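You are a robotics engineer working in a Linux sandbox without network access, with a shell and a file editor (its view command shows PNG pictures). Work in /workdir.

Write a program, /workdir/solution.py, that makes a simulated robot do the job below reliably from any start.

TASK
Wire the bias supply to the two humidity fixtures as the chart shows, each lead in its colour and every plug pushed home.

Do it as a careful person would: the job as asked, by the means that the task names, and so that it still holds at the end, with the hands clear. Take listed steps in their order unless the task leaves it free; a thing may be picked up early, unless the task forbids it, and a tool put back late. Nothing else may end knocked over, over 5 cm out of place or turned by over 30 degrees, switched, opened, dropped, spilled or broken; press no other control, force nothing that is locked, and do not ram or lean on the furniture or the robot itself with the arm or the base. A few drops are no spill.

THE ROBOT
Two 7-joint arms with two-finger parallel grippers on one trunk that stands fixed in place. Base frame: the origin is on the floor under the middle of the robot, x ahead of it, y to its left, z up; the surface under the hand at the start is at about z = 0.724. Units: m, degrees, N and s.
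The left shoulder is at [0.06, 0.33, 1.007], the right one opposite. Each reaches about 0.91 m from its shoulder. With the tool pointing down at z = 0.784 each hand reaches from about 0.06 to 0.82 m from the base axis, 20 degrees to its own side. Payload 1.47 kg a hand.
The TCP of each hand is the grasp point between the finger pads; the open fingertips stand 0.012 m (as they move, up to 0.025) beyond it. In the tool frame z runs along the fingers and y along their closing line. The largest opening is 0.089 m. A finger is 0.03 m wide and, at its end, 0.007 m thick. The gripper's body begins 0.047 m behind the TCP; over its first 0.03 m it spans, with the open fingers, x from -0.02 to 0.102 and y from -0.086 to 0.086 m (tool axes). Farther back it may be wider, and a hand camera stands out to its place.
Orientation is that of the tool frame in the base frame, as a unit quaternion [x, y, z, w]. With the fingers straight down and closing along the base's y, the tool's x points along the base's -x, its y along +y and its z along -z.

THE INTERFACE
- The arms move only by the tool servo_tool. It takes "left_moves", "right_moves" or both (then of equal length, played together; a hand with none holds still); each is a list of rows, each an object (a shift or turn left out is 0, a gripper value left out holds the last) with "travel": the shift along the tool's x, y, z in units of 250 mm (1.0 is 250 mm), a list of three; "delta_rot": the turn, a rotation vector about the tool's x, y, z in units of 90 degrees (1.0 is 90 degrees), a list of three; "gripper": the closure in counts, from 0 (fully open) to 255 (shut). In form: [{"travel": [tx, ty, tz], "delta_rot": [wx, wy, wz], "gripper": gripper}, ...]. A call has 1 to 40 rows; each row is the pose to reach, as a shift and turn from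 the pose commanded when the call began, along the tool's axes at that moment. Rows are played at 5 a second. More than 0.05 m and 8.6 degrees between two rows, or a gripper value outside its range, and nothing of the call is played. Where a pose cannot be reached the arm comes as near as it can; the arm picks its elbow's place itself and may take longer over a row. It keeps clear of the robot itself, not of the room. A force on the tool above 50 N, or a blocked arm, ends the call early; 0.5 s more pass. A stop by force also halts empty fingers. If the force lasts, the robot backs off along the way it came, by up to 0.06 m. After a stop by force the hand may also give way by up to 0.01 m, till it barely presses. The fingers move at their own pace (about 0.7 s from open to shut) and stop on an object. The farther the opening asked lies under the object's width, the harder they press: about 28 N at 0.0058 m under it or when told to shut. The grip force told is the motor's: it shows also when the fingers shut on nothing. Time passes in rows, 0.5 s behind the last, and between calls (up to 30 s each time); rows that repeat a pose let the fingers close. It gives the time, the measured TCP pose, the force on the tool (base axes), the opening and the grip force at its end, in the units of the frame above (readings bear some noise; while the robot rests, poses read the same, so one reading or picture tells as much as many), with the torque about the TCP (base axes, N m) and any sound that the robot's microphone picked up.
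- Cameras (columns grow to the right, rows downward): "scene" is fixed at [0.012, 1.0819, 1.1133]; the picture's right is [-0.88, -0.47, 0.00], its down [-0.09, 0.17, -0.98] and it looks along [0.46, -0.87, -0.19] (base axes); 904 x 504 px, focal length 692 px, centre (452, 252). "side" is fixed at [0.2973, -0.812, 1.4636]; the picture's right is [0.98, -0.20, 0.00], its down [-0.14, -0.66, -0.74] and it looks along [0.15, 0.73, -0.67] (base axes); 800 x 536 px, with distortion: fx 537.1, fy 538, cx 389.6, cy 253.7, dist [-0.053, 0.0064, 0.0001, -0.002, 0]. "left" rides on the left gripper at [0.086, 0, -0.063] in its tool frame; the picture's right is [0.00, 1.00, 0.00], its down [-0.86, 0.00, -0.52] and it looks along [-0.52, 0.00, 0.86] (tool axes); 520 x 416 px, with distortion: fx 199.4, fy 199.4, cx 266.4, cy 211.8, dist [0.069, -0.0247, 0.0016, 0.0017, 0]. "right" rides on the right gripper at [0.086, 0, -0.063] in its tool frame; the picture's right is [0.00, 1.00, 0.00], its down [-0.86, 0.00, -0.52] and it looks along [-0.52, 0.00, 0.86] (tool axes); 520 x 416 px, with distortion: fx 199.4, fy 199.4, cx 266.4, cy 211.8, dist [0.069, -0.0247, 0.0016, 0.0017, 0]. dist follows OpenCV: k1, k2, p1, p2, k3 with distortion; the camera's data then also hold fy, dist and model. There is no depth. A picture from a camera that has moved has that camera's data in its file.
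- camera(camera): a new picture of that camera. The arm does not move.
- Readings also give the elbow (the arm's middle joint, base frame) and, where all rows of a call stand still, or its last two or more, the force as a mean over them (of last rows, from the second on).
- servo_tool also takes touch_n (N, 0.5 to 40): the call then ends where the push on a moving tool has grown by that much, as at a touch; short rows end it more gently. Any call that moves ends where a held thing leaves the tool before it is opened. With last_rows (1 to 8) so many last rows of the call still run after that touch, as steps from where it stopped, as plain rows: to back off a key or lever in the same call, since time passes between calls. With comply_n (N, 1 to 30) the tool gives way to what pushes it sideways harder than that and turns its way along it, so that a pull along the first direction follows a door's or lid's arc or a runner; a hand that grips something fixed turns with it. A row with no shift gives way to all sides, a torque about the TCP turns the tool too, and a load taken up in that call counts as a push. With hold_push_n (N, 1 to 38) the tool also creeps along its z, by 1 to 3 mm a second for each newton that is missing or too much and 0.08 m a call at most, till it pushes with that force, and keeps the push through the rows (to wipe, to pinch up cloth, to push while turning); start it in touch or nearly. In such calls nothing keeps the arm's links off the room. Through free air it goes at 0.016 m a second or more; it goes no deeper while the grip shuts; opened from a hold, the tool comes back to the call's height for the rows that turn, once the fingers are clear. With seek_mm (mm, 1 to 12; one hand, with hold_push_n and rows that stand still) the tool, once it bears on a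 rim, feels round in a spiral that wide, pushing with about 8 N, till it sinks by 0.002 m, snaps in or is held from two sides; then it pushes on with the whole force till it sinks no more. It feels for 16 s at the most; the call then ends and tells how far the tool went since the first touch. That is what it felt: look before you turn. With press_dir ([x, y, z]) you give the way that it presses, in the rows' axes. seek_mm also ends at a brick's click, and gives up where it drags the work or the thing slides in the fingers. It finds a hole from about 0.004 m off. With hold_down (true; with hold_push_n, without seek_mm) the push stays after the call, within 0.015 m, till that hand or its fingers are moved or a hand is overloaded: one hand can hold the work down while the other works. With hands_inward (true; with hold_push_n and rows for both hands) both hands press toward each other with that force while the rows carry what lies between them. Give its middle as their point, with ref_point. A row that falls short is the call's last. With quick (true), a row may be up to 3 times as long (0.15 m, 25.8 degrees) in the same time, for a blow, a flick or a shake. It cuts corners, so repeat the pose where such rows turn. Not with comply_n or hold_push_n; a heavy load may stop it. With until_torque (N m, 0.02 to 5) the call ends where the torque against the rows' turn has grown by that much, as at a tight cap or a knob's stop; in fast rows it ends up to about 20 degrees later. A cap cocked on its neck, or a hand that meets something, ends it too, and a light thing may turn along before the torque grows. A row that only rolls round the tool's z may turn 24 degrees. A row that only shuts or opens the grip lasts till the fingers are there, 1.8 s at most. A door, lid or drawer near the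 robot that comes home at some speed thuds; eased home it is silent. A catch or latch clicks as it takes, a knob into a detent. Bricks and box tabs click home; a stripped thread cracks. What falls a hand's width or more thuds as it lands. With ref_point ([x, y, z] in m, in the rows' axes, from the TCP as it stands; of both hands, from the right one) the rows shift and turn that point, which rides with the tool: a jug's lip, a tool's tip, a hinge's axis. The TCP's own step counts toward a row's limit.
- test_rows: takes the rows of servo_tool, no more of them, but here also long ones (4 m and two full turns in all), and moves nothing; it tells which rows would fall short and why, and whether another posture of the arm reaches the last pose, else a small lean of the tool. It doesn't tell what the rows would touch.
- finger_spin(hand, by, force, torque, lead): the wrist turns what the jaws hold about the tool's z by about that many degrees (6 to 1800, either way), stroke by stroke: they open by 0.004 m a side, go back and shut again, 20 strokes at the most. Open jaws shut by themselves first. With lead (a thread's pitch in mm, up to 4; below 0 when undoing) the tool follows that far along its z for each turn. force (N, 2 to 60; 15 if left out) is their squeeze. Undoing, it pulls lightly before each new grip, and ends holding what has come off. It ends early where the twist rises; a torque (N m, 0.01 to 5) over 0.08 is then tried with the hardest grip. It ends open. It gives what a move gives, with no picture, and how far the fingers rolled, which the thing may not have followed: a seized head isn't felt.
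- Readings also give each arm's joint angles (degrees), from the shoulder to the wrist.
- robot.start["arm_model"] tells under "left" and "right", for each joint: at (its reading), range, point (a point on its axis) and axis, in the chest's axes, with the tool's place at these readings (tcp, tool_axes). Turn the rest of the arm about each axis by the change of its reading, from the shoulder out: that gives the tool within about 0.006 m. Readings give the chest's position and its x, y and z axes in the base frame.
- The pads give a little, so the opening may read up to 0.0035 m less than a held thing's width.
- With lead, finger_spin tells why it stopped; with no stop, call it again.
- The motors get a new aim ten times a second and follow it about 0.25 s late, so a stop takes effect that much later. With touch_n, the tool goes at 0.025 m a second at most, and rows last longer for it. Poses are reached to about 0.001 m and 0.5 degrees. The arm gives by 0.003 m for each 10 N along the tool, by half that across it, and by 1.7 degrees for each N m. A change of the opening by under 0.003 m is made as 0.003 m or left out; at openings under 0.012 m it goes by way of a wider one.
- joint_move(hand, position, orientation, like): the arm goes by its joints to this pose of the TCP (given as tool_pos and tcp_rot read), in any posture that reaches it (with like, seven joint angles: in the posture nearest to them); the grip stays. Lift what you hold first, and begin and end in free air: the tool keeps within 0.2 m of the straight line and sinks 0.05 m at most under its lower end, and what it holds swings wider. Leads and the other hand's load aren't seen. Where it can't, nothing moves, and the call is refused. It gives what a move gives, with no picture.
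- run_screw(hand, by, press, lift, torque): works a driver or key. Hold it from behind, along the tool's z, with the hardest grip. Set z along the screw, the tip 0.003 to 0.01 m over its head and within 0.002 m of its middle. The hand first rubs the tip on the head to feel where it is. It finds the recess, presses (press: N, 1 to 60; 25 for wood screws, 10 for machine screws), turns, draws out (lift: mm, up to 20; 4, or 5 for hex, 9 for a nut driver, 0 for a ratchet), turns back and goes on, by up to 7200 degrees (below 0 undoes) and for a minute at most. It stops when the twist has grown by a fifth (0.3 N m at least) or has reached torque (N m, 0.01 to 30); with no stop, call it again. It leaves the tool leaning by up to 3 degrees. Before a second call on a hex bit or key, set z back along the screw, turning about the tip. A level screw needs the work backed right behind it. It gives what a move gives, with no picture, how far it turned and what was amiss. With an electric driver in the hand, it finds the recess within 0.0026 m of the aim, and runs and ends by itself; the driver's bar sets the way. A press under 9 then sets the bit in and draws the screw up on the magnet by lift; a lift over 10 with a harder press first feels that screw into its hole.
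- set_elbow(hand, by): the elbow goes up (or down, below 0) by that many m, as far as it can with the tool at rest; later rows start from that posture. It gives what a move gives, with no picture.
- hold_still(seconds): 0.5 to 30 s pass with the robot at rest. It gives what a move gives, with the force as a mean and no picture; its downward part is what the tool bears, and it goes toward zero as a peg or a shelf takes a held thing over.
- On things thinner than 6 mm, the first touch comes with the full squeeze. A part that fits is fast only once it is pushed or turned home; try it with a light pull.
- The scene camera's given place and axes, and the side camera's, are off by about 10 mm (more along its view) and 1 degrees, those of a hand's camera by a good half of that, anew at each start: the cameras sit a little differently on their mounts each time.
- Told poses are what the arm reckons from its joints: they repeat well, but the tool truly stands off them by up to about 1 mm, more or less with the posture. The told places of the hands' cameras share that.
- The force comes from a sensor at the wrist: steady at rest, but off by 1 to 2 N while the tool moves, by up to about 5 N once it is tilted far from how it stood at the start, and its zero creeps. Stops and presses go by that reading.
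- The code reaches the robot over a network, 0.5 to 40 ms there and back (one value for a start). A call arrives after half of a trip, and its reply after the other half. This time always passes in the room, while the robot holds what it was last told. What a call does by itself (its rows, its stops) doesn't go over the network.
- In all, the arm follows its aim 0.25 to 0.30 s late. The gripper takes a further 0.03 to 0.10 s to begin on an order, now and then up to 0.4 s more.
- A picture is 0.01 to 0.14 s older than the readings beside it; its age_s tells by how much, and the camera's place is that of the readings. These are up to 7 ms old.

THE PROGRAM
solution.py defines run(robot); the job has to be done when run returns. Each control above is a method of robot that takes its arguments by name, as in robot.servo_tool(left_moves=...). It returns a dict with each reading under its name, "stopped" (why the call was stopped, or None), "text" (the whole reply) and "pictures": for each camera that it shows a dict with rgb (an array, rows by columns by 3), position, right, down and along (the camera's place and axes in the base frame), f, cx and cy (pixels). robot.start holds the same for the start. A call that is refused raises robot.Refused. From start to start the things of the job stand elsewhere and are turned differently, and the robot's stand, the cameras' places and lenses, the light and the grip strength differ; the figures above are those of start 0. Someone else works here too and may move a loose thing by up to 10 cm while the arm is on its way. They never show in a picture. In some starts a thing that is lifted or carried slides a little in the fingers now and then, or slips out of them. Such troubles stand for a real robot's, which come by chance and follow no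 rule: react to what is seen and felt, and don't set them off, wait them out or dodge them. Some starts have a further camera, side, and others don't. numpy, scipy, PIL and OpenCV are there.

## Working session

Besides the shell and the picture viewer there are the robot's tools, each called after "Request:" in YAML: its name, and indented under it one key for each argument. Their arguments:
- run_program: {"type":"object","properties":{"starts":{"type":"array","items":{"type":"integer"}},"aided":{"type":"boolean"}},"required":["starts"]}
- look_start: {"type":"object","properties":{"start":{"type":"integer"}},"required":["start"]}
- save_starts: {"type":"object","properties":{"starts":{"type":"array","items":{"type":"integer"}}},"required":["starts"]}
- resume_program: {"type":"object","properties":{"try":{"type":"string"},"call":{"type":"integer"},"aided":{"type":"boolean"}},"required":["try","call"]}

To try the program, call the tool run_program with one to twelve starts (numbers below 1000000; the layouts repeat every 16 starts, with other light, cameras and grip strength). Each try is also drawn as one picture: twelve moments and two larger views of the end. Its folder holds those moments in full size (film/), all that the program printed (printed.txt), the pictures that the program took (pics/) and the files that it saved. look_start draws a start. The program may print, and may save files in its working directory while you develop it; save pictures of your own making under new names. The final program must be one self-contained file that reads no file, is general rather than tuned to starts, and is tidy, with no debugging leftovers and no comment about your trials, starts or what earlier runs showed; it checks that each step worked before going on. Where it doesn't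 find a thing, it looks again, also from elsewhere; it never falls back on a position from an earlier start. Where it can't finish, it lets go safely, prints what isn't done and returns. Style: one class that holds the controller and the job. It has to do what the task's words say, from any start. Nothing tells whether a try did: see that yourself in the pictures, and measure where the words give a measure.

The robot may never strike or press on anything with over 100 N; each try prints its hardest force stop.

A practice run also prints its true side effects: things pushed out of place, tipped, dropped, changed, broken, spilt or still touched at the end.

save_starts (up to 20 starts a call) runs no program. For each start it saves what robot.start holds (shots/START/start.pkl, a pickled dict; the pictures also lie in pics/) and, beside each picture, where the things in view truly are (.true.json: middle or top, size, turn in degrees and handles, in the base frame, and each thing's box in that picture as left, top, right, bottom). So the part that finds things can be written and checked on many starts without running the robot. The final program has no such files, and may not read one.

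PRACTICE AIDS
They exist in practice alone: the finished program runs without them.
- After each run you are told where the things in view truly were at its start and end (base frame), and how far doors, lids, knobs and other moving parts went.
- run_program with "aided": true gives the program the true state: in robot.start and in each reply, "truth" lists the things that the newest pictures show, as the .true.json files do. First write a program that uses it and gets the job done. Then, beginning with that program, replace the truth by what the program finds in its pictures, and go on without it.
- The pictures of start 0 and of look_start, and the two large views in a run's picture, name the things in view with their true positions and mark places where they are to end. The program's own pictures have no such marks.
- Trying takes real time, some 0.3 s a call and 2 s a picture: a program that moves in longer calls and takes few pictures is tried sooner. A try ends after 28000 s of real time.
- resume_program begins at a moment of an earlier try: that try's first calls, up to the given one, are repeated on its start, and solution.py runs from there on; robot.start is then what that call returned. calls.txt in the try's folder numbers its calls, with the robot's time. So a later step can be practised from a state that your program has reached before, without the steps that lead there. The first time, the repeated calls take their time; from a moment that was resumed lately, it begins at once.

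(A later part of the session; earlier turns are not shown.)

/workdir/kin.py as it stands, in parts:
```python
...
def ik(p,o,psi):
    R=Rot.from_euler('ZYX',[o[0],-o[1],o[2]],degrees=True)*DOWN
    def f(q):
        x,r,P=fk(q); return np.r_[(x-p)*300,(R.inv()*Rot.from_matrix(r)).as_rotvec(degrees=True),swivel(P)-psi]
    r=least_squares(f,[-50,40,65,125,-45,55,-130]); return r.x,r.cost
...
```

```bash
cd /workdir; python3 -c "
from kin import *
for psi in (35,): print(ik([0.48,0.33,0.96],(15,0,0),psi)[0].round(1))"
mkdir -p src; cat > src/a_head.py <<'E'
"""Wires the bias supply to the two humidity fixtures with eight banana leads.

The work is planned in the bench frame: its origin is on the bench top under the middle of the
row of jacks, x points into the panels, y to the left and z up. A hand's pose is
(x, y, z, yaw, pitch, roll) in m and degrees; with all angles 0 the fingers point down and a
held plug points along x.
"""
from types import SimpleNamespace

import cv2
import numpy as np
from scipy import ndimage
from scipy.optimize import least_squares
from scipy.spatial.transform import Rotation

# The chart: supply output, lead colour, fixture jack.
CHART = [("1", "red", "A1"), ("2", "black", "A2"), ("5", "yellow", "A3"), ("6", "blue", "A4"),
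         ("3", "yellow", "B1"), ("4", "blue", "B2"), ("7", "red", "B3"), ("8", "black", "B4")]
COLOURS = ("red", "yellow", "blue", "black")

# The instruments: their jacks from left to right, and the box that each belongs to.
JACKS = "A1 A2 A3 A4 1 2 3 4 5 6 7 8 B1 B2 B3 B4".split()
PITCH = 0.036
JACK_Y = np.r_[0.319 - PITCH * np.arange(4), 0.126 - PITCH * np.arange(8),
               -0.211 - PITCH * np.arange(4)]
JACK_Z = 0.042
JACK_BOX = np.repeat([0, 1, 2], [4, 8, 4])

# The robot.
SIDE = {"left": 1, "right": -1}
OTHER = {"left": "right", "right": "left"}
SHOULDER = np.array([0.06, 0.33])
DOWN = Rotation.from_quat([0, 1, 0, 0])
FULL_GAP = 0.0888
REST_BEARING = {"left": 5.0, "right": -30.0}
REST_JOINTS = np.array([-111.0, 34.0, 115.0, 135.0, -32.0, 67.0, -137.0])


def heading(yaw):
    """The level unit vector at a yaw in degrees."""
    return np.array([np.cos(np.radians(yaw)), np.sin(np.radians(yaw))])


def wrap(angle):
    """An angle in degrees, brought into [-180, 180)."""
    return (angle + 180.0) % 360.0 - 180.0


def attitude(pose):
    """The rotation of the tool frame at a pose."""
    return Rotation.from_euler("ZYX", [pose[3], -pose[4], pose[5]], degrees=True) * DOWN


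def pose_at(xy, z, yaw=0.0, pitch=0.0, roll=0.0):
    return np.array([xy[0], xy[1], z, yaw, pitch, roll], float)


class BiasWiring:
    """The controller and the job."""

    def __init__(self, robot):
        self.robot = robot
        self.reply = robot.start
        self.arms = {hand: SimpleNamespace(origin=np.zeros(3), yaw=0.0, mount=np.zeros(6),
                                           jacks=None, sense=0, aim=np.zeros(6), resting=False)
                     for hand in SIDE}
        for hand in SIDE:
            self.arms[hand].aim = self.measured(hand)

E
cat > src/b_motion.py <<'E'
    # ------------------------------------------------------------------ moving

    def to_base(self, hand, pose):
        arm = self.arms[hand]
        turn = Rotation.from_euler("z", arm.yaw, degrees=True)
        return np.r_[arm.origin + turn.apply(pose[:3]), pose[3] + arm.yaw, pose[4:]]

    def to_bench(self, hand, pose):
        arm = self.arms[hand]
        turn = Rotation.from_euler("z", -arm.yaw, degrees=True)
        return np.r_[turn.apply(pose[:3] - arm.origin), pose[3] - arm.yaw, pose[4:]]

    def set_frame(self, hand, origin, yaw):
        """Places the bench frame as this arm reckons it."""
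        arm = self.arms[hand]
        aim = self.to_base(hand, arm.aim)
        arm.origin, arm.yaw = np.array(origin), yaw
        arm.aim = self.to_bench(hand, aim)

    def measured(self, hand):
        turn = Rotation.from_quat(self.reply[hand + "_tcp_rot"]) * DOWN.inv()
        yaw, pitch, roll = turn.as_euler("ZYX", degrees=True)
        pose = self.to_bench(hand, np.r_[self.reply[hand + "_tool_pos"], yaw, -pitch, roll])
        near = self.arms[hand].aim[3]
        pose[3] = near + wrap(pose[3] - near)
        return pose

    def force(self, hand):
        turn = Rotation.from_euler("z", -self.arms[hand].yaw, degrees=True)
        return turn.apply(self.reply[hand + "_force"])

    def gap(self, hand):
        return self.reply[hand + "_finger_gap"]

    def move(self, hand, *poses, gap=None, step=0.04, loaded=False, **options):
        """Takes a hand straight through the poses; tells whether it got there unstopped.

        `gap` is the opening to take on the way. `loaded` marks a move that ends in contact,
        where the measured pose says nothing about the commanded one.
        """
        arm = self.arms[hand]
        path = [arm.aim]
        for pose in poses:
            start, change = path[-1], pose - path[-1]
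            count = max(np.linalg.norm(change[:3]) / step, np.abs(change[3:]).sum() / 8.0, 1)
            count = int(np.ceil(count))
            path += [start + change * k / count for k in range(1, count + 1)]
        for first in range(1, len(path), 40):
            part = path[first:first + 40]
            back = attitude(arm.aim).inv()
            rows = [{"travel": (back.apply(pose[:3] - arm.aim[:3]) / 0.25).tolist(),
                     "delta_rot": ((back * attitude(pose)).as_rotvec(degrees=True) / 90).tolist()}
                    for pose in part]
            if gap is not None:
                rows[0]["gripper"] = int(np.clip(round(255 * (1 - gap / FULL_GAP)), 0, 255))
            self.reply = self.robot.servo_tool(**{hand + "_moves": rows}, **options)
            now = self.measured(hand)
            if self.reply["stopped"] or "out of reach" in self.reply["text"]:
                arm.aim = now
                return False
            arm.aim = part[-1].copy()
            if not loaded:
                miss = now - arm.aim
                far = np.linalg.norm(miss[:3]) > 0.003 or np.abs(miss[3:]).max() > 1.0
                arm.aim += miss * (1.0 if far else 0.3)
        return True

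    def rest(self, hand, sense):
        """Brings an arm to its resting place with its elbow to the left (sense 1) or right (-1).

        The last joint's end stop lies near the working direction, so the elbow's side decides
        which way the hand can turn freely.
        """
        arm, side, bearing = self.arms[hand], SIDE[hand], REST_BEARING[hand]
        pose = pose_at(SHOULDER * [1, side] + 0.42 * heading(bearing), 0.96, bearing + 15 * sense)
        like = REST_JOINTS.copy()
        like[::2] *= side * sense
        like[0] -= side * bearing
        self.reply = self.robot.joint_move(hand=hand, position=pose[:3].tolist(),
                                           orientation=attitude(pose).as_quat().tolist(),
                                           like=like.tolist())
        arm.aim = self.to_bench(hand, pose)
        arm.sense, arm.resting = sense, True

E
cat > src/c_calib.py <<'E'
    # ------------------------------------------------------------------ cameras

    def shoot(self, hand):
        """A picture from a hand camera, with the camera's told pose in the base frame."""
        data = self.robot.camera(camera=hand)["pictures"][hand]
        axes = np.array([data["right"], data["down"], data["along"]], float).T
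        lens = np.array([[data["f"], 0, data["cx"]], [0, data.get("fy", data["f"]), data["cy"]],
                         [0, 0, 1]], float)
        return SimpleNamespace(hand=hand, rgb=np.asarray(data["rgb"], np.float32), lens=lens,
                               dist=np.array(data.get("dist", np.zeros(5)), float),
                               told_axes=Rotation.from_matrix(axes).as_matrix(),
                               told_place=np.array(data["position"], float),
                               tool=self.measured(hand), gap=self.gap(hand))

    @staticmethod
    def locate(view, mount, origin, yaw):
        """Sets a view's true place and axes in the bench frame."""
        back = Rotation.from_euler("z", -yaw, degrees=True).as_matrix()
        view.axes = back @ view.told_axes @ Rotation.from_rotvec(mount[3:]).as_matrix()
        view.place = back @ (view.told_place + view.told_axes @ mount[:3] - origin)
        return view

    def look(self, hand):
        arm = self.arms[hand]
        return self.locate(self.shoot(hand), arm.mount, arm.origin, arm.yaw)

    @staticmethod
    def project(view, points):
        """Pixels of points; those far outside the field of view land far outside the picture."""
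        local = (np.asarray(points) - view.place) @ view.axes
        depth = np.maximum(local[..., 2], 1e-3)
        x, y = np.clip(local[..., 0] / depth, -1.6, 1.6), np.clip(local[..., 1] / depth, -1.3, 1.3)
        k1, k2, p1, p2, k3 = view.dist
        r2 = x * x + y * y
        scale = 1 + r2 * (k1 + r2 * (k2 + r2 * k3))
        u = x * scale + 2 * p1 * x * y + p2 * (r2 + 2 * x * x)
        v = y * scale + p1 * (r2 + 2 * y * y) + 2 * p2 * x * y
        return np.stack([u, v], -1) * view.lens.diagonal()[:2] + view.lens[:2, 2]

    @staticmethod
    def rays(view, pixels):
        flat = cv2.undistortPoints(np.array(pixels, float).reshape(-1, 1, 2), view.lens, view.dist)
        return np.c_[flat[:, 0], np.ones(len(flat))] @ view.axes.T

    # ------------------------------------------------------------------ finding the jacks

    @staticmethod
    def dark_discs(view):
        """Middles of the dark ellipses in a picture: the collars of free jacks."""
        grey = cv2.GaussianBlur(cv2.cvtColor(view.rgb, cv2.COLOR_RGB2GRAY), (0, 0), 0.6)
        ground = cv2.morphologyEx(grey, cv2.MORPH_CLOSE, np.ones((27, 27), np.uint8))
        dark = cv2.resize(grey / np.maximum(ground, 1), None, fx=3, fy=3) < 0.62
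        found = []
        for rim in cv2.findContours(dark.astype(np.uint8), cv2.RETR_LIST, cv2.CHAIN_APPROX_NONE)[0]:
            if not 150 < -cv2.contourArea(rim, True) < 9000:
                continue
            middle, size, turn = cv2.fitEllipse(rim)
            spokes = (rim[:, 0] - middle) @ np.c_[heading(turn), heading(turn + 90)]
            if size[0] > 0.3 * size[1] and np.linalg.norm(2 * spokes / size, axis=1).std() < 0.05:
                found.append((np.array(middle) - 1) / 3)
        return np.reshape(found, (-1, 2))

    def match_row(self, view, height, middle_y, leeway):
        """Finds the row's pattern among a view's discs, its middle within `leeway` of `middle_y`.

        Gives the row's middle and yaw and the (jack, disc) pairs, or None where it is unsure.
        """
        if len(view.discs) < 6:
            return None
        rays = self.rays(view, view.discs)
        spots = rays[:, :2] * ((height - view.place[2]) / np.minimum(rays[:, 2:], -1e-3))
        yaws = np.arange(-35.0, 35.0, 0.5)
        depths = heading(yaws).T @ spots.T
        votes = np.exp(-0.5 * ((depths[:, :, None] - depths[:, None, :]) / 0.003) ** 2)
        i, j = np.unravel_index(votes.sum(2).argmax(), depths.shape)
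        members = np.flatnonzero(votes[i, j] > 0.3)
        across = heading(yaws[i] + 90)
        ahead = view.place[:2] + depths[i, j] * heading(yaws[i])
        scales = np.arange(0.8, 1.2, 0.005)
        shifts = (middle_y - ahead[1]) / across[1] + np.arange(-leeway, leeway, 0.002)
        along = scales[:, None, None] * (spots[members] @ across) - shifts[None, :, None]
        misses = np.abs(along[..., None] - JACK_Y)
        scores = np.exp(-0.5 * (misses.min(3) / 0.005) ** 2).sum(2)
        a, b = np.unravel_index(scores.argmax(), scores.shape)
        rival = scores[:, np.abs(shifts - shifts[b]) > 0.025].max(initial=0)
        if scores[a, b] < max(5.5, rival + 0.6):
            return None
        middle = view.place + scales[a] * (np.r_[ahead, height] - view.place)
        middle[:2] += shifts[b] * across
        pairs = [(miss.argmin(), disc) for disc, miss in zip(members, misses[a, b])
                 if miss.min() < 0.006]
        return SimpleNamespace(middle=middle, yaw=yaws[i], pairs=pairs)

    def adjust(self, hand, views):
        """Fits the camera's mount and the jacks' places to the views; tells if the fit is good."""
        arm = self.arms[hand]

        def jacks_of(x):
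            row = np.c_[np.zeros(16), JACK_Y, JACK_Z + x[10] * JACK_Y]
            return row + x[11:].reshape(3, 3)[JACK_BOX]

        def misses(x):
            out = [x[:3] / 0.02, x[3:6] / 0.04, x[10:11] / 0.005, x[11:] / 0.001]
            for view in views:
                if view.pairs:
                    jack, disc = np.transpose(view.pairs)
                    self.locate(view, x[:6], x[6:9], x[9])
                    out.append((self.project(view, jacks_of(x)[jack]) - view.discs[disc]).ravel())
            return np.concatenate(out)

        x = np.r_[arm.mount, arm.origin, arm.yaw, np.zeros(10)]
        for reach in (4.0, 2.0, 1.0):
            x = least_squares(misses, x, loss="soft_l1", f_scale=0.5, x_scale="jac").x
            for view in views:
                pixels = self.project(self.locate(view, x[:6], x[6:9], x[9]), jacks_of(x))
                apart = np.linalg.norm(pixels[:, None] - view.discs[None], axis=2)
                view.pairs = list(zip(*np.nonzero(apart < reach)))
        if sum(len(view.pairs) >= 5 for view in views) < 6:
            return False
        arm.mount, arm.jacks = x[:6], jacks_of(x)
        self.set_frame(hand, x[6:9], x[9])
        return True

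    def calibrate(self, hand):
        """Finds the jacks with a hand's camera and, from several sides, how that camera sits."""
        side = SIDE[hand]
        for x, y in ((0.44, 0.16), (0.42, 0.08), (0.46, 0.24), (0.38, 0.0), (0.36, 0.2)):
            self.move(hand, pose_at((x, side * y - 0.12), 0.93, pitch=18), gap=FULL_GAP)
            view = self.look(hand)
            view.discs = self.dark_discs(view)
            row = self.match_row(view, 0.76, -0.12, 0.2)
            if row and len(row.pairs) >= 10:
                break
        else:
            return False
        view.pairs, views = row.pairs, [view]
        self.set_frame(hand, row.middle - [0, 0, JACK_Z], row.yaw)
        stations = np.array([(-0.11, 0.26, 0.15, -15, 18, 0), (-0.11, 0.18, 0.15, 5, 12, -22),
                             (-0.11, 0.12, 0.15, 5, 12, 22), (-0.10, 0.08, 0.14, 35, 15, 0),
                             (-0.07, 0.05, 0.11, 0, 0, 0), (-0.07, 0.22, 0.11, 0, 0, 0)])
        for shift in (0.0, 0.02):
            for station in stations + shift * np.array([-1, -1, 1, 0, 0, 0]):
                self.move(hand, station * [1, side, 1, side, 1, side])
                view = self.look(hand)
                view.discs = self.dark_discs(view)
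                row = self.match_row(view, JACK_Z, 0.0, 0.03)
                view.pairs = row.pairs if row else []
                views.append(view)
            if self.adjust(hand, views):
                return True
        return False

E
cat > src/dev_base.py <<'E'

import pickle, time, os
LOG=open('log.txt','w')
np.set_printoptions(suppress=True,linewidth=200,precision=4)
def log(*a): print(*a,file=LOG,flush=True)
def mm(p): return '['+' '.join(f'{v:.1f}' for v in np.r_[np.array(p[:3])*1000,p[3:]])+']'
class Dev(BiasWiring):
    n=0; calls=0
    def move(s,hand,*poses,**kw):
        ok=super().move(hand,*poses,**kw); r=s.reply; s.calls+=1
        log(f"  #{s.calls} t{r['time']} {hand[0]} {mm(poses[-1])} err {mm(s.measured(hand)-poses[-1])} gap {s.gap(hand)*1000:.1f} F {np.round(s.force(hand),1).tolist()} q {np.round(r[hand+'_joint angles']).astype(int).tolist()}",r.get('heard',''),(r['stopped'] or '')[:90],'OUT' if 'out of reach' in r['text'] else '')
        return ok
    def rest(s,hand,sense):
        o=super().rest(hand,sense); r=s.reply; s.calls+=1
        log(f"  #{s.calls} t{r['time']} rest {hand} {sense} q {np.round(r[hand+'_joint angles']).astype(int).tolist()}"); return o
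    def shoot(s,hand):
        v=super().shoot(hand); a=s.arms[hand]; s.calls+=1
        d=dict(vars(v)); d['rgb']=v.rgb.astype(np.uint8); d['cal']=(a.mount,a.origin,a.yaw); d['jacks']=a.jacks
        pickle.dump(d,open(f'v{s.n:03d}.pkl','wb')); log(f'  #{s.calls} view {s.n} {hand}'); s.n+=1
        return v
    def adjust(s,hand,views):
        pre=[len(v.pairs) for v in views]
        ok=super().adjust(hand,views); a=s.arms[hand]
        log('adjust',hand,ok,pre,[len(v.pairs) for v in views],'mount',mm(a.mount[:3]),'origin',mm(a.origin),round(a.yaw,2))
        return ok
E
cat > src/dev_collect.py <<'E'
def run(robot):
    j=Dev(robot); t=time.time()
    for h in SIDE: j.rest(h,SIDE[h])
    for h in SIDE:
        s=SIDE[h]
        if j.calibrate(h):
            j.move(h,pose_at((-0.12,s*0.2),0.19,pitch=-12),gap=0); j.look(h)
            j.move(h,pose_at((-0.08,s*0.28),0.125,pitch=-12)); j.look(h)
            j.move(h,pose_at((-0.08,s*0.10),0.125,pitch=-12)); j.look(h)
            j.move(h,pose_at((-0.14,s*0.3),0.2))
        j.rest(h,-s if h=='right' else s)
    log('real',time.time()-t)
E
cat src/a_head.py src/b_motion.py src/c_calib.py src/dev_base.py src/dev_collect.py > solution.py
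```

```text
[ -99.9   32.1  110.2  126.   -32.2   69.6 -139. ]
```

```bash
cd /workdir; sed -i 's/^REST_JOINTS.*/REST_JOINTS = np.array([-100.0, 32.0, 110.0, 126.0, -32.0, 70.0, -139.0])/' src/a_head.py; cat src/a_head.py src/b_motion.py src/c_calib.py src/dev_base.py src/dev_collect.py > solution.py
```

```text
(no output)
```

Request:
run_program:
  starts: [3,4,6,7,9,11,13,15]

```text
start 3: the program ran to its end; ended at 60 s after 46 calls; force stops 0; side effects: none; picture: runs/006_start3/film.png
truly, at the start (base frame, m): red test lead middle [0.389, 0.303, 0.725]; red banana plug middle [0.498, 0.355, 0.728], turned -78.0 degrees; red banana plug middle [0.51, 0.3, 0.728], turned -78.0 degrees; black test lead middle [0.322, 0.011, 0.725]; black banana plug middle [0.431, 0.085, 0.728], turned -68.0 degrees; black banana plug middle [0.441, 0.03, 0.728], turned -69.0 degrees; yellow test lead middle [0.279, 0.117, 0.725]; yellow banana plug middle [0.387, 0.178, 0.728], turned -73.0 degrees; yellow banana plug middle [0.403, 0.125, 0.728], turned -73.0 degrees; blue test lead middle [0.339, -0.055, 0.725]; blue banana plug middle [0.447, -0.018, 0.728], turned -84.0 degrees; blue banana plug middle [0.465, -0.069, 0.728], turned -84.0 degrees; yellow test lead middle [0.321, -0.294, 0.725]; yellow banana plug middle [0.441, -0.301, 0.728], turned -106.0 degrees; yellow banana plug middle [0.426, -0.355, 0.728], turned -106.0 degrees; blue test lead middle [0.428, -0.283, 0.725]
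truly, at the end (base frame, m): red test lead middle [0.389, 0.303, 0.725]; red banana plug middle [0.498, 0.355, 0.728], turned -78.0 degrees; red banana plug middle [0.51, 0.3, 0.728], turned -78.0 degrees; black test lead middle [0.322, 0.011, 0.725]; black banana plug middle [0.431, 0.085, 0.728], turned -68.0 degrees; black banana plug middle [0.441, 0.03, 0.728], turned -69.0 degrees; yellow test lead middle [0.279, 0.117, 0.725]; yellow banana plug middle [0.387, 0.178, 0.728], turned -73.0 degrees; yellow banana plug middle [0.403, 0.125, 0.728], turned -73.0 degrees; blue test lead middle [0.339, -0.055, 0.725]; blue banana plug middle [0.447, -0.018, 0.728], turned -84.0 degrees; blue banana plug middle [0.465, -0.069, 0.728], turned -84.0 degrees; yellow test lead middle [0.321, -0.294, 0.725]; yellow banana plug middle [0.441, -0.301, 0.728], turned -106.0 degrees; yellow banana plug middle [0.426, -0.355, 0.728], turned -106.0 degrees; blue test lead middle [0.428, -0.283, 0.725]

start 4: the program ran to its end; ended at 61 s after 46 calls; force stops 0; side effects: none; picture: runs/006_start4/film.png
truly, at the start (base frame, m): red test lead middle [0.346, 0.328, 0.721]; red banana plug middle [0.467, 0.317, 0.725], turned -109.0 degrees; red banana plug middle [0.448, 0.264, 0.725], turned -109.0 degrees; black test lead middle [0.397, 0.03, 0.721]; black banana plug middle [0.502, 0.1, 0.725], turned -69.0 degrees; black banana plug middle [0.522, 0.048, 0.725], turned -69.0 degrees; yellow test lead middle [0.354, 0.174, 0.721]; yellow banana plug middle [0.476, 0.197, 0.725], turned -92.0 degrees; yellow banana plug middle [0.474, 0.141, 0.725], turned -93.0 degrees; blue test lead middle [0.458, -0.045, 0.721]; blue banana plug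 middle [0.569, 0.006, 0.725], turned -79.0 degrees; blue banana plug middle [0.579, -0.049, 0.725], turned -79.0 degrees; yellow test lead middle [0.419, -0.385, 0.721]; yellow banana plug middle [0.511, -0.306, 0.725], turned -62.0 degrees; yellow banana plug middle [0.535, -0.357, 0.725], turned -58.0 degrees; blue test lead middle [0.51, -0.362, 0.722]
truly, at the end (base frame, m): red test lead middle [0.346, 0.328, 0.721]; red banana plug middle [0.467, 0.317, 0.725], turned -109.0 degrees; red banana plug middle [0.448, 0.264, 0.725], turned -109.0 degrees; black test lead middle [0.397, 0.03, 0.721]; black banana plug middle [0.502, 0.1, 0.725], turned -69.0 degrees; black banana plug middle [0.522, 0.048, 0.725], turned -69.0 degrees; yellow test lead middle [0.354, 0.174, 0.721]; yellow banana plug middle [0.476, 0.197, 0.725], turned -92.0 degrees; yellow banana plug middle [0.474, 0.141, 0.725], turned -93.0 degrees; blue test lead middle [0.458, -0.045, 0.721]; blue banana plug middle [0.569, 0.006, 0.725], turned -79.0 degrees; blue banana plug middle [0.579, -0.049, 0.725], turned -79.0 degrees; yellow test lead middle [0.419, -0.385, 0.721]; yellow banana plug middle [0.511, -0.306, 0.725], turned -62.0 degrees; yellow banana plug middle [0.535, -0.357, 0.725], turned -58.0 degrees; blue test lead middle [0.51, -0.362, 0.722]

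start 6: the program ran to its end; ended at 60 s after 46 calls; force stops 0; side effects: none; picture: runs/006_start6/film.png
truly, at the start (base frame, m): red test lead middle [0.484, 0.283, 0.72]; red banana plug middle [0.6, 0.249, 0.723], turned -120.0 degrees; red banana plug middle [0.573, 0.201, 0.723], turned -120.0 degrees; black test lead middle [0.409, 0.048, 0.72]; black banana plug middle [0.536, 0.032, 0.724], turned -109.0 degrees; black banana plug middle [0.517, -0.02, 0.723], turned -109.0 degrees; yellow test lead middle [0.474, 0.079, 0.72]; yellow banana plug middle [0.592, 0.116, 0.723], turned -85.0 degrees; yellow banana plug middle [0.597, 0.061, 0.723], turned -85.0 degrees; blue test lead middle [0.44, -0.053, 0.72]; blue banana plug middle [0.56, -0.068, 0.723], turned -111.0 degrees; blue banana plug middle [0.54, -0.121, 0.723], turned -111.0 degrees; yellow test lead middle [0.302, -0.341, 0.72]; yellow banana plug middle [0.422, -0.36, 0.723], turned -113.0 degrees; yellow banana plug middle [0.4, -0.412, 0.723], turned -113.0 degrees; blue test lead middle [0.338, -0.242, 0.72]
truly, at the end (base frame, m): red test lead middle [0.484, 0.283, 0.72]; red banana plug middle [0.6, 0.249, 0.723], turned -120.0 degrees; red banana plug middle [0.573, 0.201, 0.723], turned -120.0 degrees; black test lead middle [0.409, 0.048, 0.72]; black banana plug middle [0.536, 0.032, 0.724], turned -109.0 degrees; black banana plug middle [0.517, -0.02, 0.723], turned -109.0 degrees; yellow test lead middle [0.474, 0.079, 0.72]; yellow banana plug middle [0.592, 0.116, 0.723], turned -85.0 degrees; yellow banana plug middle [0.597, 0.061, 0.723], turned -85.0 degrees; blue test lead middle [0.44, -0.053, 0.72]; blue banana plug middle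 [0.56, -0.068, 0.723], turned -111.0 degrees; blue banana plug middle [0.54, -0.121, 0.723], turned -111.0 degrees; yellow test lead middle [0.302, -0.341, 0.72]; yellow banana plug middle [0.422, -0.36, 0.723], turned -113.0 degrees; yellow banana plug middle [0.4, -0.412, 0.723], turned -113.0 degrees; blue test lead middle [0.338, -0.242, 0.72]

start 7: the program ran to its end; ended at 61 s after 46 calls; force stops 0; side effects: none; picture: runs/006_start7/film.png
truly, at the start (base frame, m): red test lead middle [0.389, 0.204, 0.716]; red banana plug middle [0.504, 0.24, 0.72], turned -86.0 degrees; red banana plug middle [0.508, 0.184, 0.72], turned -86.0 degrees; black test lead middle [0.463, 0.074, 0.716]; black banana plug middle [0.586, 0.043, 0.72], turned -117.0 degrees; black banana plug middle [0.561, -0.007, 0.72], turned -117.0 degrees; yellow test lead middle [0.469, 0.204, 0.72]; yellow banana plug middle [0.576, 0.146, 0.72], turned -132.0 degrees; yellow banana plug middle [0.538, 0.104, 0.72], turned -132.0 degrees; blue test lead middle [0.393, -0.079, 0.716]; blue banana plug middle [0.513, -0.061, 0.72], turned -95.0 degrees; blue banana plug middle [0.508, -0.116, 0.72], turned -95.0 degrees; yellow test lead middle [0.382, -0.34, 0.716]; yellow banana plug middle [0.502, -0.354, 0.72], turned -110.0 degrees; yellow banana plug middle [0.483, -0.406, 0.72], turned -110.0 degrees; blue test lead middle [0.344, -0.226, 0.716]
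truly, at the end (base frame, m): red test lead middle [0.389, 0.204, 0.716]; red banana plug middle [0.504, 0.24, 0.72], turned -86.0 degrees; red banana plug middle [0.508, 0.184, 0.72], turned -86.0 degrees; black test lead middle [0.463, 0.074, 0.716]; black banana plug middle [0.586, 0.043, 0.72], turned -117.0 degrees; black banana plug middle [0.561, -0.007, 0.72], turned -117.0 degrees; yellow test lead middle [0.469, 0.204, 0.72]; yellow banana plug middle [0.576, 0.146, 0.72], turned -132.0 degrees; yellow banana plug middle [0.538, 0.104, 0.72], turned -132.0 degrees; blue test lead middle [0.393, -0.079, 0.716]; blue banana plug middle [0.513, -0.061, 0.72], turned -95.0 degrees; blue banana plug middle [0.508, -0.116, 0.72], turned -95.0 degrees; yellow test lead middle [0.382, -0.34, 0.716]; yellow banana plug middle [0.502, -0.354, 0.72], turned -110.0 degrees; yellow banana plug middle [0.483, -0.406, 0.72], turned -110.0 degrees; blue test lead middle [0.344, -0.226, 0.716]

start 9: the program ran to its end; ended at 59 s after 46 calls; force stops 0; side effects: none; picture: runs/006_start9/film.png
truly, at the start (base frame, m): red test lead middle [0.529, 0.209, 0.722]; red banana plug middle [0.628, 0.279, 0.725], turned -68.0 degrees; red banana plug middle [0.649, 0.227, 0.725], turned -68.0 degrees; black test lead middle [0.37, 0.005, 0.722]; black banana plug middle [0.511, 0.031, 0.725], turned -88.0 degrees; black banana plug middle [0.471, -0.015, 0.725], turned -75.0 degrees; yellow test lead middle [0.431, 0.211, 0.723]; yellow banana plug middle [0.538, 0.148, 0.725], turned -131.0 degrees; yellow banana plug middle [0.499, 0.108, 0.725], turned -134.0 degrees; blue test lead middle [0.366, -0.054, 0.723]; blue banana plug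 middle [0.486, -0.067, 0.725], turned -108.0 degrees; blue banana plug middle [0.468, -0.119, 0.725], turned -110.0 degrees; yellow test lead middle [0.247, -0.337, 0.721]; yellow banana plug middle [0.356, -0.283, 0.726], turned -77.0 degrees; yellow banana plug middle [0.368, -0.338, 0.725], turned -77.0 degrees; blue test lead middle [0.345, -0.275, 0.724]
truly, at the end (base frame, m): red test lead middle [0.529, 0.209, 0.722]; red banana plug middle [0.628, 0.279, 0.725], turned -68.0 degrees; red banana plug middle [0.649, 0.227, 0.725], turned -68.0 degrees; black test lead middle [0.37, 0.005, 0.722]; black banana plug middle [0.511, 0.031, 0.725], turned -88.0 degrees; black banana plug middle [0.471, -0.015, 0.725], turned -75.0 degrees; yellow test lead middle [0.431, 0.211, 0.723]; yellow banana plug middle [0.538, 0.148, 0.725], turned -131.0 degrees; yellow banana plug middle [0.499, 0.108, 0.725], turned -134.0 degrees; blue test lead middle [0.366, -0.054, 0.723]; blue banana plug middle [0.486, -0.067, 0.725], turned -108.0 degrees; blue banana plug middle [0.468, -0.119, 0.725], turned -110.0 degrees; yellow test lead middle [0.247, -0.337, 0.721]; yellow banana plug middle [0.356, -0.283, 0.726], turned -77.0 degrees; yellow banana plug middle [0.368, -0.338, 0.725], turned -77.0 degrees; blue test lead middle [0.345, -0.275, 0.724]

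start 11: the program ran to its end; ended at 58 s after 46 calls; force stops 0; side effects: none; picture: runs/006_start11/film.png
truly, at the start (base frame, m): red test lead middle [0.408, 0.331, 0.714]; red banana plug middle [0.529, 0.322, 0.718], turned -107.0 degrees; red banana plug middle [0.513, 0.269, 0.718], turned -107.0 degrees; black test lead middle [0.445, 0.009, 0.714]; black banana plug middle [0.546, 0.085, 0.718], turned -66.0 degrees; black banana plug middle [0.569, 0.034, 0.718], turned -66.0 degrees; yellow test lead middle [0.432, 0.164, 0.714]; yellow banana plug middle [0.545, 0.214, 0.718], turned -79.0 degrees; yellow banana plug middle [0.556, 0.16, 0.718], turned -79.0 degrees; blue test lead middle [0.493, -0.065, 0.714]; blue banana plug middle [0.602, -0.012, 0.718], turned -78.0 degrees; blue banana plug middle [0.614, -0.067, 0.718], turned -78.0 degrees; yellow test lead middle [0.544, -0.38, 0.715]; yellow banana plug middle [0.633, -0.299, 0.718], turned -65.0 degrees; yellow banana plug middle [0.66, -0.349, 0.718], turned -65.0 degrees; blue test lead middle [0.54, -0.221, 0.714]
truly, at the end (base frame, m): red test lead middle [0.408, 0.331, 0.714]; red banana plug middle [0.529, 0.322, 0.718], turned -107.0 degrees; red banana plug middle [0.513, 0.269, 0.718], turned -107.0 degrees; black test lead middle [0.445, 0.009, 0.714]; black banana plug middle [0.546, 0.085, 0.718], turned -66.0 degrees; black banana plug middle [0.569, 0.034, 0.718], turned -66.0 degrees; yellow test lead middle [0.432, 0.164, 0.714]; yellow banana plug middle [0.545, 0.214, 0.718], turned -79.0 degrees; yellow banana plug middle [0.556, 0.16, 0.718], turned -79.0 degrees; blue test lead middle [0.493, -0.065, 0.714]; blue banana plug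 middle [0.602, -0.012, 0.718], turned -78.0 degrees; blue banana plug middle [0.614, -0.067, 0.718], turned -78.0 degrees; yellow test lead middle [0.544, -0.38, 0.715]; yellow banana plug middle [0.633, -0.299, 0.718], turned -65.0 degrees; yellow banana plug middle [0.66, -0.349, 0.718], turned -65.0 degrees; blue test lead middle [0.54, -0.221, 0.714]

start 13: the program ran to its end; ended at 61 s after 46 calls; force stops 0; side effects: none; picture: runs/006_start13/film.png
truly, at the start (base frame, m): red test lead middle [0.376, 0.27, 0.721]; red banana plug middle [0.476, 0.34, 0.725], turned -69.0 degrees; red banana plug middle [0.496, 0.287, 0.725], turned -69.0 degrees; black test lead middle [0.386, -0.011, 0.721]; black banana plug middle [0.487, 0.066, 0.725], turned -65.0 degrees; black banana plug middle [0.51, 0.015, 0.725], turned -65.0 degrees; yellow test lead middle [0.439, 0.095, 0.721]; yellow banana plug middle [0.538, 0.17, 0.725], turned -66.0 degrees; yellow banana plug middle [0.56, 0.119, 0.725], turned -66.0 degrees; blue test lead middle [0.434, -0.107, 0.722]; blue banana plug middle [0.525, -0.026, 0.725], turned -62.0 degrees; blue banana plug middle [0.551, -0.076, 0.725], turned -59.0 degrees; yellow test lead middle [0.503, -0.439, 0.721]; yellow banana plug middle [0.569, -0.338, 0.725], turned -47.0 degrees; yellow banana plug middle [0.608, -0.379, 0.725], turned -47.0 degrees; blue test lead middle [0.5, -0.331, 0.721]
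truly, at the end (base frame, m): red test lead middle [0.376, 0.27, 0.721]; red banana plug middle [0.476, 0.34, 0.725], turned -69.0 degrees; red banana plug middle [0.496, 0.287, 0.725], turned -69.0 degrees; black test lead middle [0.386, -0.011, 0.721]; black banana plug middle [0.487, 0.066, 0.725], turned -65.0 degrees; black banana plug middle [0.51, 0.015, 0.725], turned -65.0 degrees; yellow test lead middle [0.439, 0.095, 0.721]; yellow banana plug middle [0.538, 0.17, 0.725], turned -66.0 degrees; yellow banana plug middle [0.56, 0.119, 0.725], turned -66.0 degrees; blue test lead middle [0.434, -0.107, 0.722]; blue banana plug middle [0.525, -0.026, 0.725], turned -62.0 degrees; blue banana plug middle [0.551, -0.076, 0.725], turned -59.0 degrees; yellow test lead middle [0.503, -0.439, 0.721]; yellow banana plug middle [0.569, -0.338, 0.725], turned -47.0 degrees; yellow banana plug middle [0.608, -0.379, 0.725], turned -47.0 degrees; blue test lead middle [0.5, -0.331, 0.721]

start 15: the program ran to its end; ended at 64 s after 46 calls; force stops 0; side effects: none; picture: runs/006_start15/film.png
truly, at the start (base frame, m): red test lead middle [0.349, 0.084, 0.728]; red banana plug middle [0.467, 0.11, 0.732], turned -91.0 degrees; red banana plug middle [0.466, 0.053, 0.732], turned -91.0 degrees; black test lead middle [0.438, -0.042, 0.728]; black banana plug middle [0.564, -0.027, 0.732], turned -96.0 degrees; black banana plug middle [0.558, -0.083, 0.732], turned -96.0 degrees; yellow test lead middle [0.464, 0.037, 0.728]; yellow banana plug middle [0.573, 0.095, 0.732], turned -75.0 degrees; yellow banana plug middle [0.588, 0.041, 0.732], turned -75.0 degrees; blue test lead middle [0.426, -0.131, 0.728]; blue banana plug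 middle [0.547, -0.128, 0.732], turned -102.0 degrees; blue banana plug middle [0.536, -0.183, 0.732], turned -102.0 degrees; yellow test lead middle [0.395, -0.478, 0.728]; yellow banana plug middle [0.507, -0.436, 0.732], turned -83.0 degrees; yellow banana plug middle [0.515, -0.491, 0.732], turned -83.0 degrees; blue test lead middle [0.402, -0.361, 0.728]
truly, at the end (base frame, m): red test lead middle [0.349, 0.084, 0.728]; red banana plug middle [0.467, 0.11, 0.732], turned -91.0 degrees; red banana plug middle [0.466, 0.053, 0.732], turned -91.0 degrees; black test lead middle [0.438, -0.042, 0.728]; black banana plug middle [0.564, -0.027, 0.732], turned -96.0 degrees; black banana plug middle [0.558, -0.083, 0.732], turned -96.0 degrees; yellow test lead middle [0.464, 0.037, 0.728]; yellow banana plug middle [0.573, 0.095, 0.732], turned -75.0 degrees; yellow banana plug middle [0.588, 0.041, 0.732], turned -75.0 degrees; blue test lead middle [0.426, -0.131, 0.728]; blue banana plug middle [0.547, -0.128, 0.732], turned -102.0 degrees; blue banana plug middle [0.536, -0.183, 0.732], turned -102.0 degrees; yellow test lead middle [0.395, -0.478, 0.728]; yellow banana plug middle [0.507, -0.436, 0.732], turned -83.0 degrees; yellow banana plug middle [0.515, -0.491, 0.732], turned -83.0 degrees; blue test lead middle [0.402, -0.361, 0.728]
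```

```bash
cd /workdir; for d in runs/006*; do echo $d; grep -h 'adjust\|real\|OUT\|stopped' $d/log.txt; done; cut -c1-170 runs/006_start15/log.txt | grep -v view
```

```text
runs/006_start11
adjust left True [16, 12, 13, 9, 10, 8, 7] [16, 12, 13, 9, 10, 8, 7] mount [2.2 -5.3 -1.0] origin [708.9 -58.6 711.5] 9.49
adjust right True [11, 11, 12, 7, 8, 8, 0] [11, 11, 12, 7, 8, 8, 5] mount [-0.1 4.4 -4.8] origin [708.8 -58.6 712.3] 9.57
real 75.43020939826965
runs/006_start13
adjust left True [16, 12, 13, 9, 9, 8, 6] [16, 12, 13, 9, 9, 8, 6] mount [2.1 -4.1 -5.2] origin [659.6 -71.9 718.0] 13.52
adjust right True [12, 10, 12, 8, 9, 9, 0] [12, 10, 12, 8, 9, 9, 5] mount [2.2 2.2 7.8] origin [658.0 -72.2 718.5] 13.46
real 76.63930535316467
runs/006_start15
adjust left True [12, 11, 12, 9, 9, 7, 6] [12, 11, 12, 9, 9, 7, 6] mount [-5.3 2.2 3.4] origin [633.1 -219.2 725.6] -4.24
adjust right True [16, 11, 13, 7, 9, 9, 6] [16, 11, 13, 6, 9, 9, 6] mount [1.8 -0.8 5.1] origin [632.3 -219.0 725.0] -4.42
real 80.73414731025696
runs/006_start3
adjust left True [15, 10, 12, 9, 8, 8, 0] [15, 10, 12, 9, 8, 8, 5] mount [8.7 2.0 -7.4] origin [576.3 -73.0 721.4] 5.39
adjust right True [12, 11, 13, 8, 8, 9, 0] [12, 11, 13, 8, 8, 9, 4] mount [-5.9 3.0 -6.6] origin [575.8 -73.3 722.6] 5.34
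real 76.44865584373474
runs/006_start4
adjust left True [16, 13, 14, 9, 9, 8, 0] [16, 13, 14, 9, 9, 8, 5] mount [5.3 -5.1 -2.3] origin [654.1 -69.5 718.5] 7.13
adjust right True [12, 12, 12, 7, 9, 10, 6] [12, 12, 12, 7, 9, 10, 6] mount [3.7 -1.2 3.4] origin [653.9 -68.6 718.2] 7.09
real 79.13072991371155
runs/006_start6
adjust left True [12, 12, 12, 8, 9, 7, 7] [12, 12, 11, 8, 9, 3, 7] mount [3.4 -0.8 12.2] origin [602.8 -167.9 717.2] -12.68
adjust right True [16, 12, 11, 8, 9, 9, 6] [16, 12, 11, 5, 5, 6, 3] mount [1.7 -3.8 5.5] origin [603.6 -166.8 716.6] -13.06
real 77.59839749336243
runs/006_start7
adjust left True [12, 11, 13, 9, 8, 7, 0] [11, 11, 13, 9, 8, 7, 5] mount [7.7 2.3 4.0] origin [606.2 -151.5 713.8] -10.41
adjust right True [16, 11, 13, 7, 9, 9, 6] [16, 11, 13, 7, 7, 9, 3] mount [5.1 0.9 1.4] origin [605.0 -150.9 712.5] -10.19
real 80.0094690322876
runs/006_start9
adjust left True [12, 11, 12, 8, 10, 8, 7] [12, 11, 12, 8, 10, 7, 4] mount [-5.5 -2.3 2.1] origin [586.0 -156.6 716.1] -9.37
adjust right True [15, 11, 13, 7, 10, 9, 6] [15, 11, 12, 7, 10, 9, 6] mount [3.5 2.6 4.7] origin [588.3 -156.2 721.2] -8.63
real 77.7402970790863
  #1 t3.7 rest left 1 q [-103, 35, 110, 126, -35, 71, -137]
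  #2 t10.1 rest right -1 q [-128, 35, 110, 126, -35, 71, -136]
  #3 t12.7 l [440.0 40.0 930.0 0.0 18.0 0.0] err [-0.3 -0.1 0.2 0.0 -0.1 -0.1] gap 88.9 F [-0.7, -0.1, -0.2] q [-78, 8, 120, 132, -29, 42, -118]   
  #5 t14.2 l [-110.0 260.0 150.0 -15.0 18.0 0.0] err [0.1 0.4 -0.5 0.3 -0.2 0.1] gap 88.9 F [-0.7, 0.3, -0.3] q [-115, -16, 145, 124, 11, 26, -175]   
  #7 t16.1 l [-110.0 180.0 150.0 5.0 12.0 -22.0] err [0.7 -0.1 0.1 -0.3 -0.1 0.2] gap 88.9 F [-0.2, 0.3, 0.2] q [-130, -19, 165, 117, 36, 26, -175]   
  #9 t18.1 l [-110.0 120.0 150.0 5.0 12.0 22.0] err [-0.5 -0.1 0.1 -0.0 0.1 -0.0] gap 88.9 F [-0.7, -0.8, -0.5] q [-111, -48, 148, 70, 0, 75, -131]   
  #11 t20.1 l [-100.0 80.0 140.0 35.0 15.0 0.0] err [-0.2 0.5 0.6 -0.1 -0.1 0.1] gap 88.9 F [-0.7, -0.2, -0.3] q [-108, -46, 145, 77, 11, 59, -108]   
  #13 t22.4 l [-70.0 50.0 110.0 0.0 0.0 0.0] err [0.2 -0.9 0.6 0.0 0.0 -0.1] gap 88.9 F [-0.1, -0.2, 0.1] q [-125, -61, 156, 49, 22, 74, -148]   
  #15 t24.8 l [-70.0 220.0 110.0 0.0 0.0 0.0] err [-0.2 -0.1 -0.3 0.0 -0.1 -0.1] gap 88.9 F [0.0, 0.0, -0.1] q [-125, -38, 151, 91, 21, 56, -165]   
adjust left True [12, 11, 12, 9, 9, 7, 6] [12, 11, 12, 9, 9, 7, 6] mount [-5.3 2.2 3.4] origin [633.1 -219.2 725.6] -4.24
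  #17 t26.3 l [-120.0 200.0 190.0 0.0 -12.0 0.0] err [0.0 -0.4 0.2 -0.0 0.4 0.1] gap 0.0 F [0.8, -0.0, 0.7] q [-125, -36, 150, 79, 22, 81, -162]   
  #19 t27.6 l [-80.0 280.0 125.0 0.0 -12.0 0.0] err [0.4 0.1 -1.0 0.1 0.0 0.1] gap 0.0 F [0.7, -0.0, 0.3] q [-133, -40, 150, 83, 23, 74, -172]   
  #21 t29.3 l [-80.0 100.0 125.0 0.0 -12.0 0.0] err [-0.2 0.1 0.7 0.1 0.2 0.1] gap 0.0 F [0.6, -0.1, 0.3] q [-133, -65, 156, 37, 28, 92, -152]   
  #23 t31.3 l [-140.0 300.0 200.0 0.0 0.0 0.0] err [-0.3 -0.0 -0.6 -0.0 -0.1 -0.2] gap 0.0 F [0.1, 0.0, 0.0] q [-109, -15, 134, 110, 13, 60, -166]   
  #24 t33.0 rest left 1 q [-103, 35, 110, 126, -35, 71, -137]
  #25 t36.0 r [440.0 -280.0 930.0 0.0 18.0 0.0] err [0.3 -0.9 -0.5 -0.2 0.2 0.0] gap 88.9 F [-0.2, -0.4, -1.0] q [-119, 40, 129, 151, -49, 48, -135]   
  #27 t38.7 r [-110.0 -260.0 150.0 15.0 18.0 -0.0] err [0.0 1.3 0.1 0.2 -0.2 0.2] gap 88.9 F [-0.2, -0.1, -0.8] q [-112, 48, 94, 137, -59, 46, -172]   
  #29 t41.3 r [-110.0 -180.0 150.0 -5.0 12.0 22.0] err [0.4 0.0 0.5 0.1 -0.2 -0.1] gap 88.9 F [-0.3, 0.5, -0.1] q [-106, 53, 92, 136, -45, 45, -158]   
  #31 t43.2 r [-110.0 -120.0 150.0 -5.0 12.0 -22.0] err [0.0 -1.0 -0.3 -0.2 0.1 -0.2] gap 88.9 F [-0.0, -1.1, -1.5] q [-71, 14, 82, 132, -49, 55, -125]   
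  #33 t45.2 r [-100.0 -80.0 140.0 -35.0 15.0 -0.0] err [-0.0 -0.2 0.1 -0.1 -0.1 0.1] gap 88.9 F [0.0, -0.6, -1.0] q [-75, 14, 84, 134, -40, 40, -103]   
  #35 t47.2 r [-70.0 -50.0 110.0 -0.0 0.0 -0.0] err [-0.1 0.0 -0.7 0.3 0.1 0.2] gap 88.9 F [0.2, -0.1, 0.0] q [-56, 39, 71, 118, -45, 57, -138]   
  #37 t48.9 r [-70.0 -220.0 110.0 -0.0 0.0 -0.0] err [0.0 0.3 0.4 0.3 0.2 0.4] gap 88.9 F [-0.2, -0.1, 0.1] q [-78, 38, 72, 119, -45, 56, -158]   
adjust right True [16, 11, 13, 7, 9, 9, 6] [16, 11, 13, 6, 9, 9, 6] mount [1.8 -0.8 5.1] origin [632.3 -219.0 725.0] -4.42
  #39 t50.3 r [-120.0 -200.0 190.0 0.0 -12.0 0.0] err [0.2 0.7 0.3 0.0 0.5 -0.2] gap 0.0 F [0.5, -0.1, 0.5] q [-81, 33, 83, 114, -32, 78, -160]   
  #41 t51.5 r [-80.0 -280.0 125.0 0.0 -12.0 0.0] err [-0.2 0.3 -0.3 -0.3 -0.2 -0.3] gap 0.0 F [0.1, 0.5, 0.3] q [-72, 43, 67, 104, -41, 76, -165]   
  #43 t53.1 r [-80.0 -100.0 125.0 0.0 -12.0 0.0] err [-0.3 -0.7 -0.2 -0.3 -0.3 -0.0] gap 0.0 F [0.6, -0.2, 0.2] q [-56, 43, 69, 107, -38, 74, -147]   
  #45 t55.8 r [-140.0 -300.0 200.0 0.0 0.0 0.0] err [1.0 1.6 0.4 -0.1 -0.2 -0.0] gap 0.0 F [0.0, -0.3, -0.1] q [-109, 40, 98, 123, -42, 70, -167]   
  #46 t63.9 rest right 1 q [68, 34, -109, 126, 34, 71, 137]
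real 80.73414731025696
```

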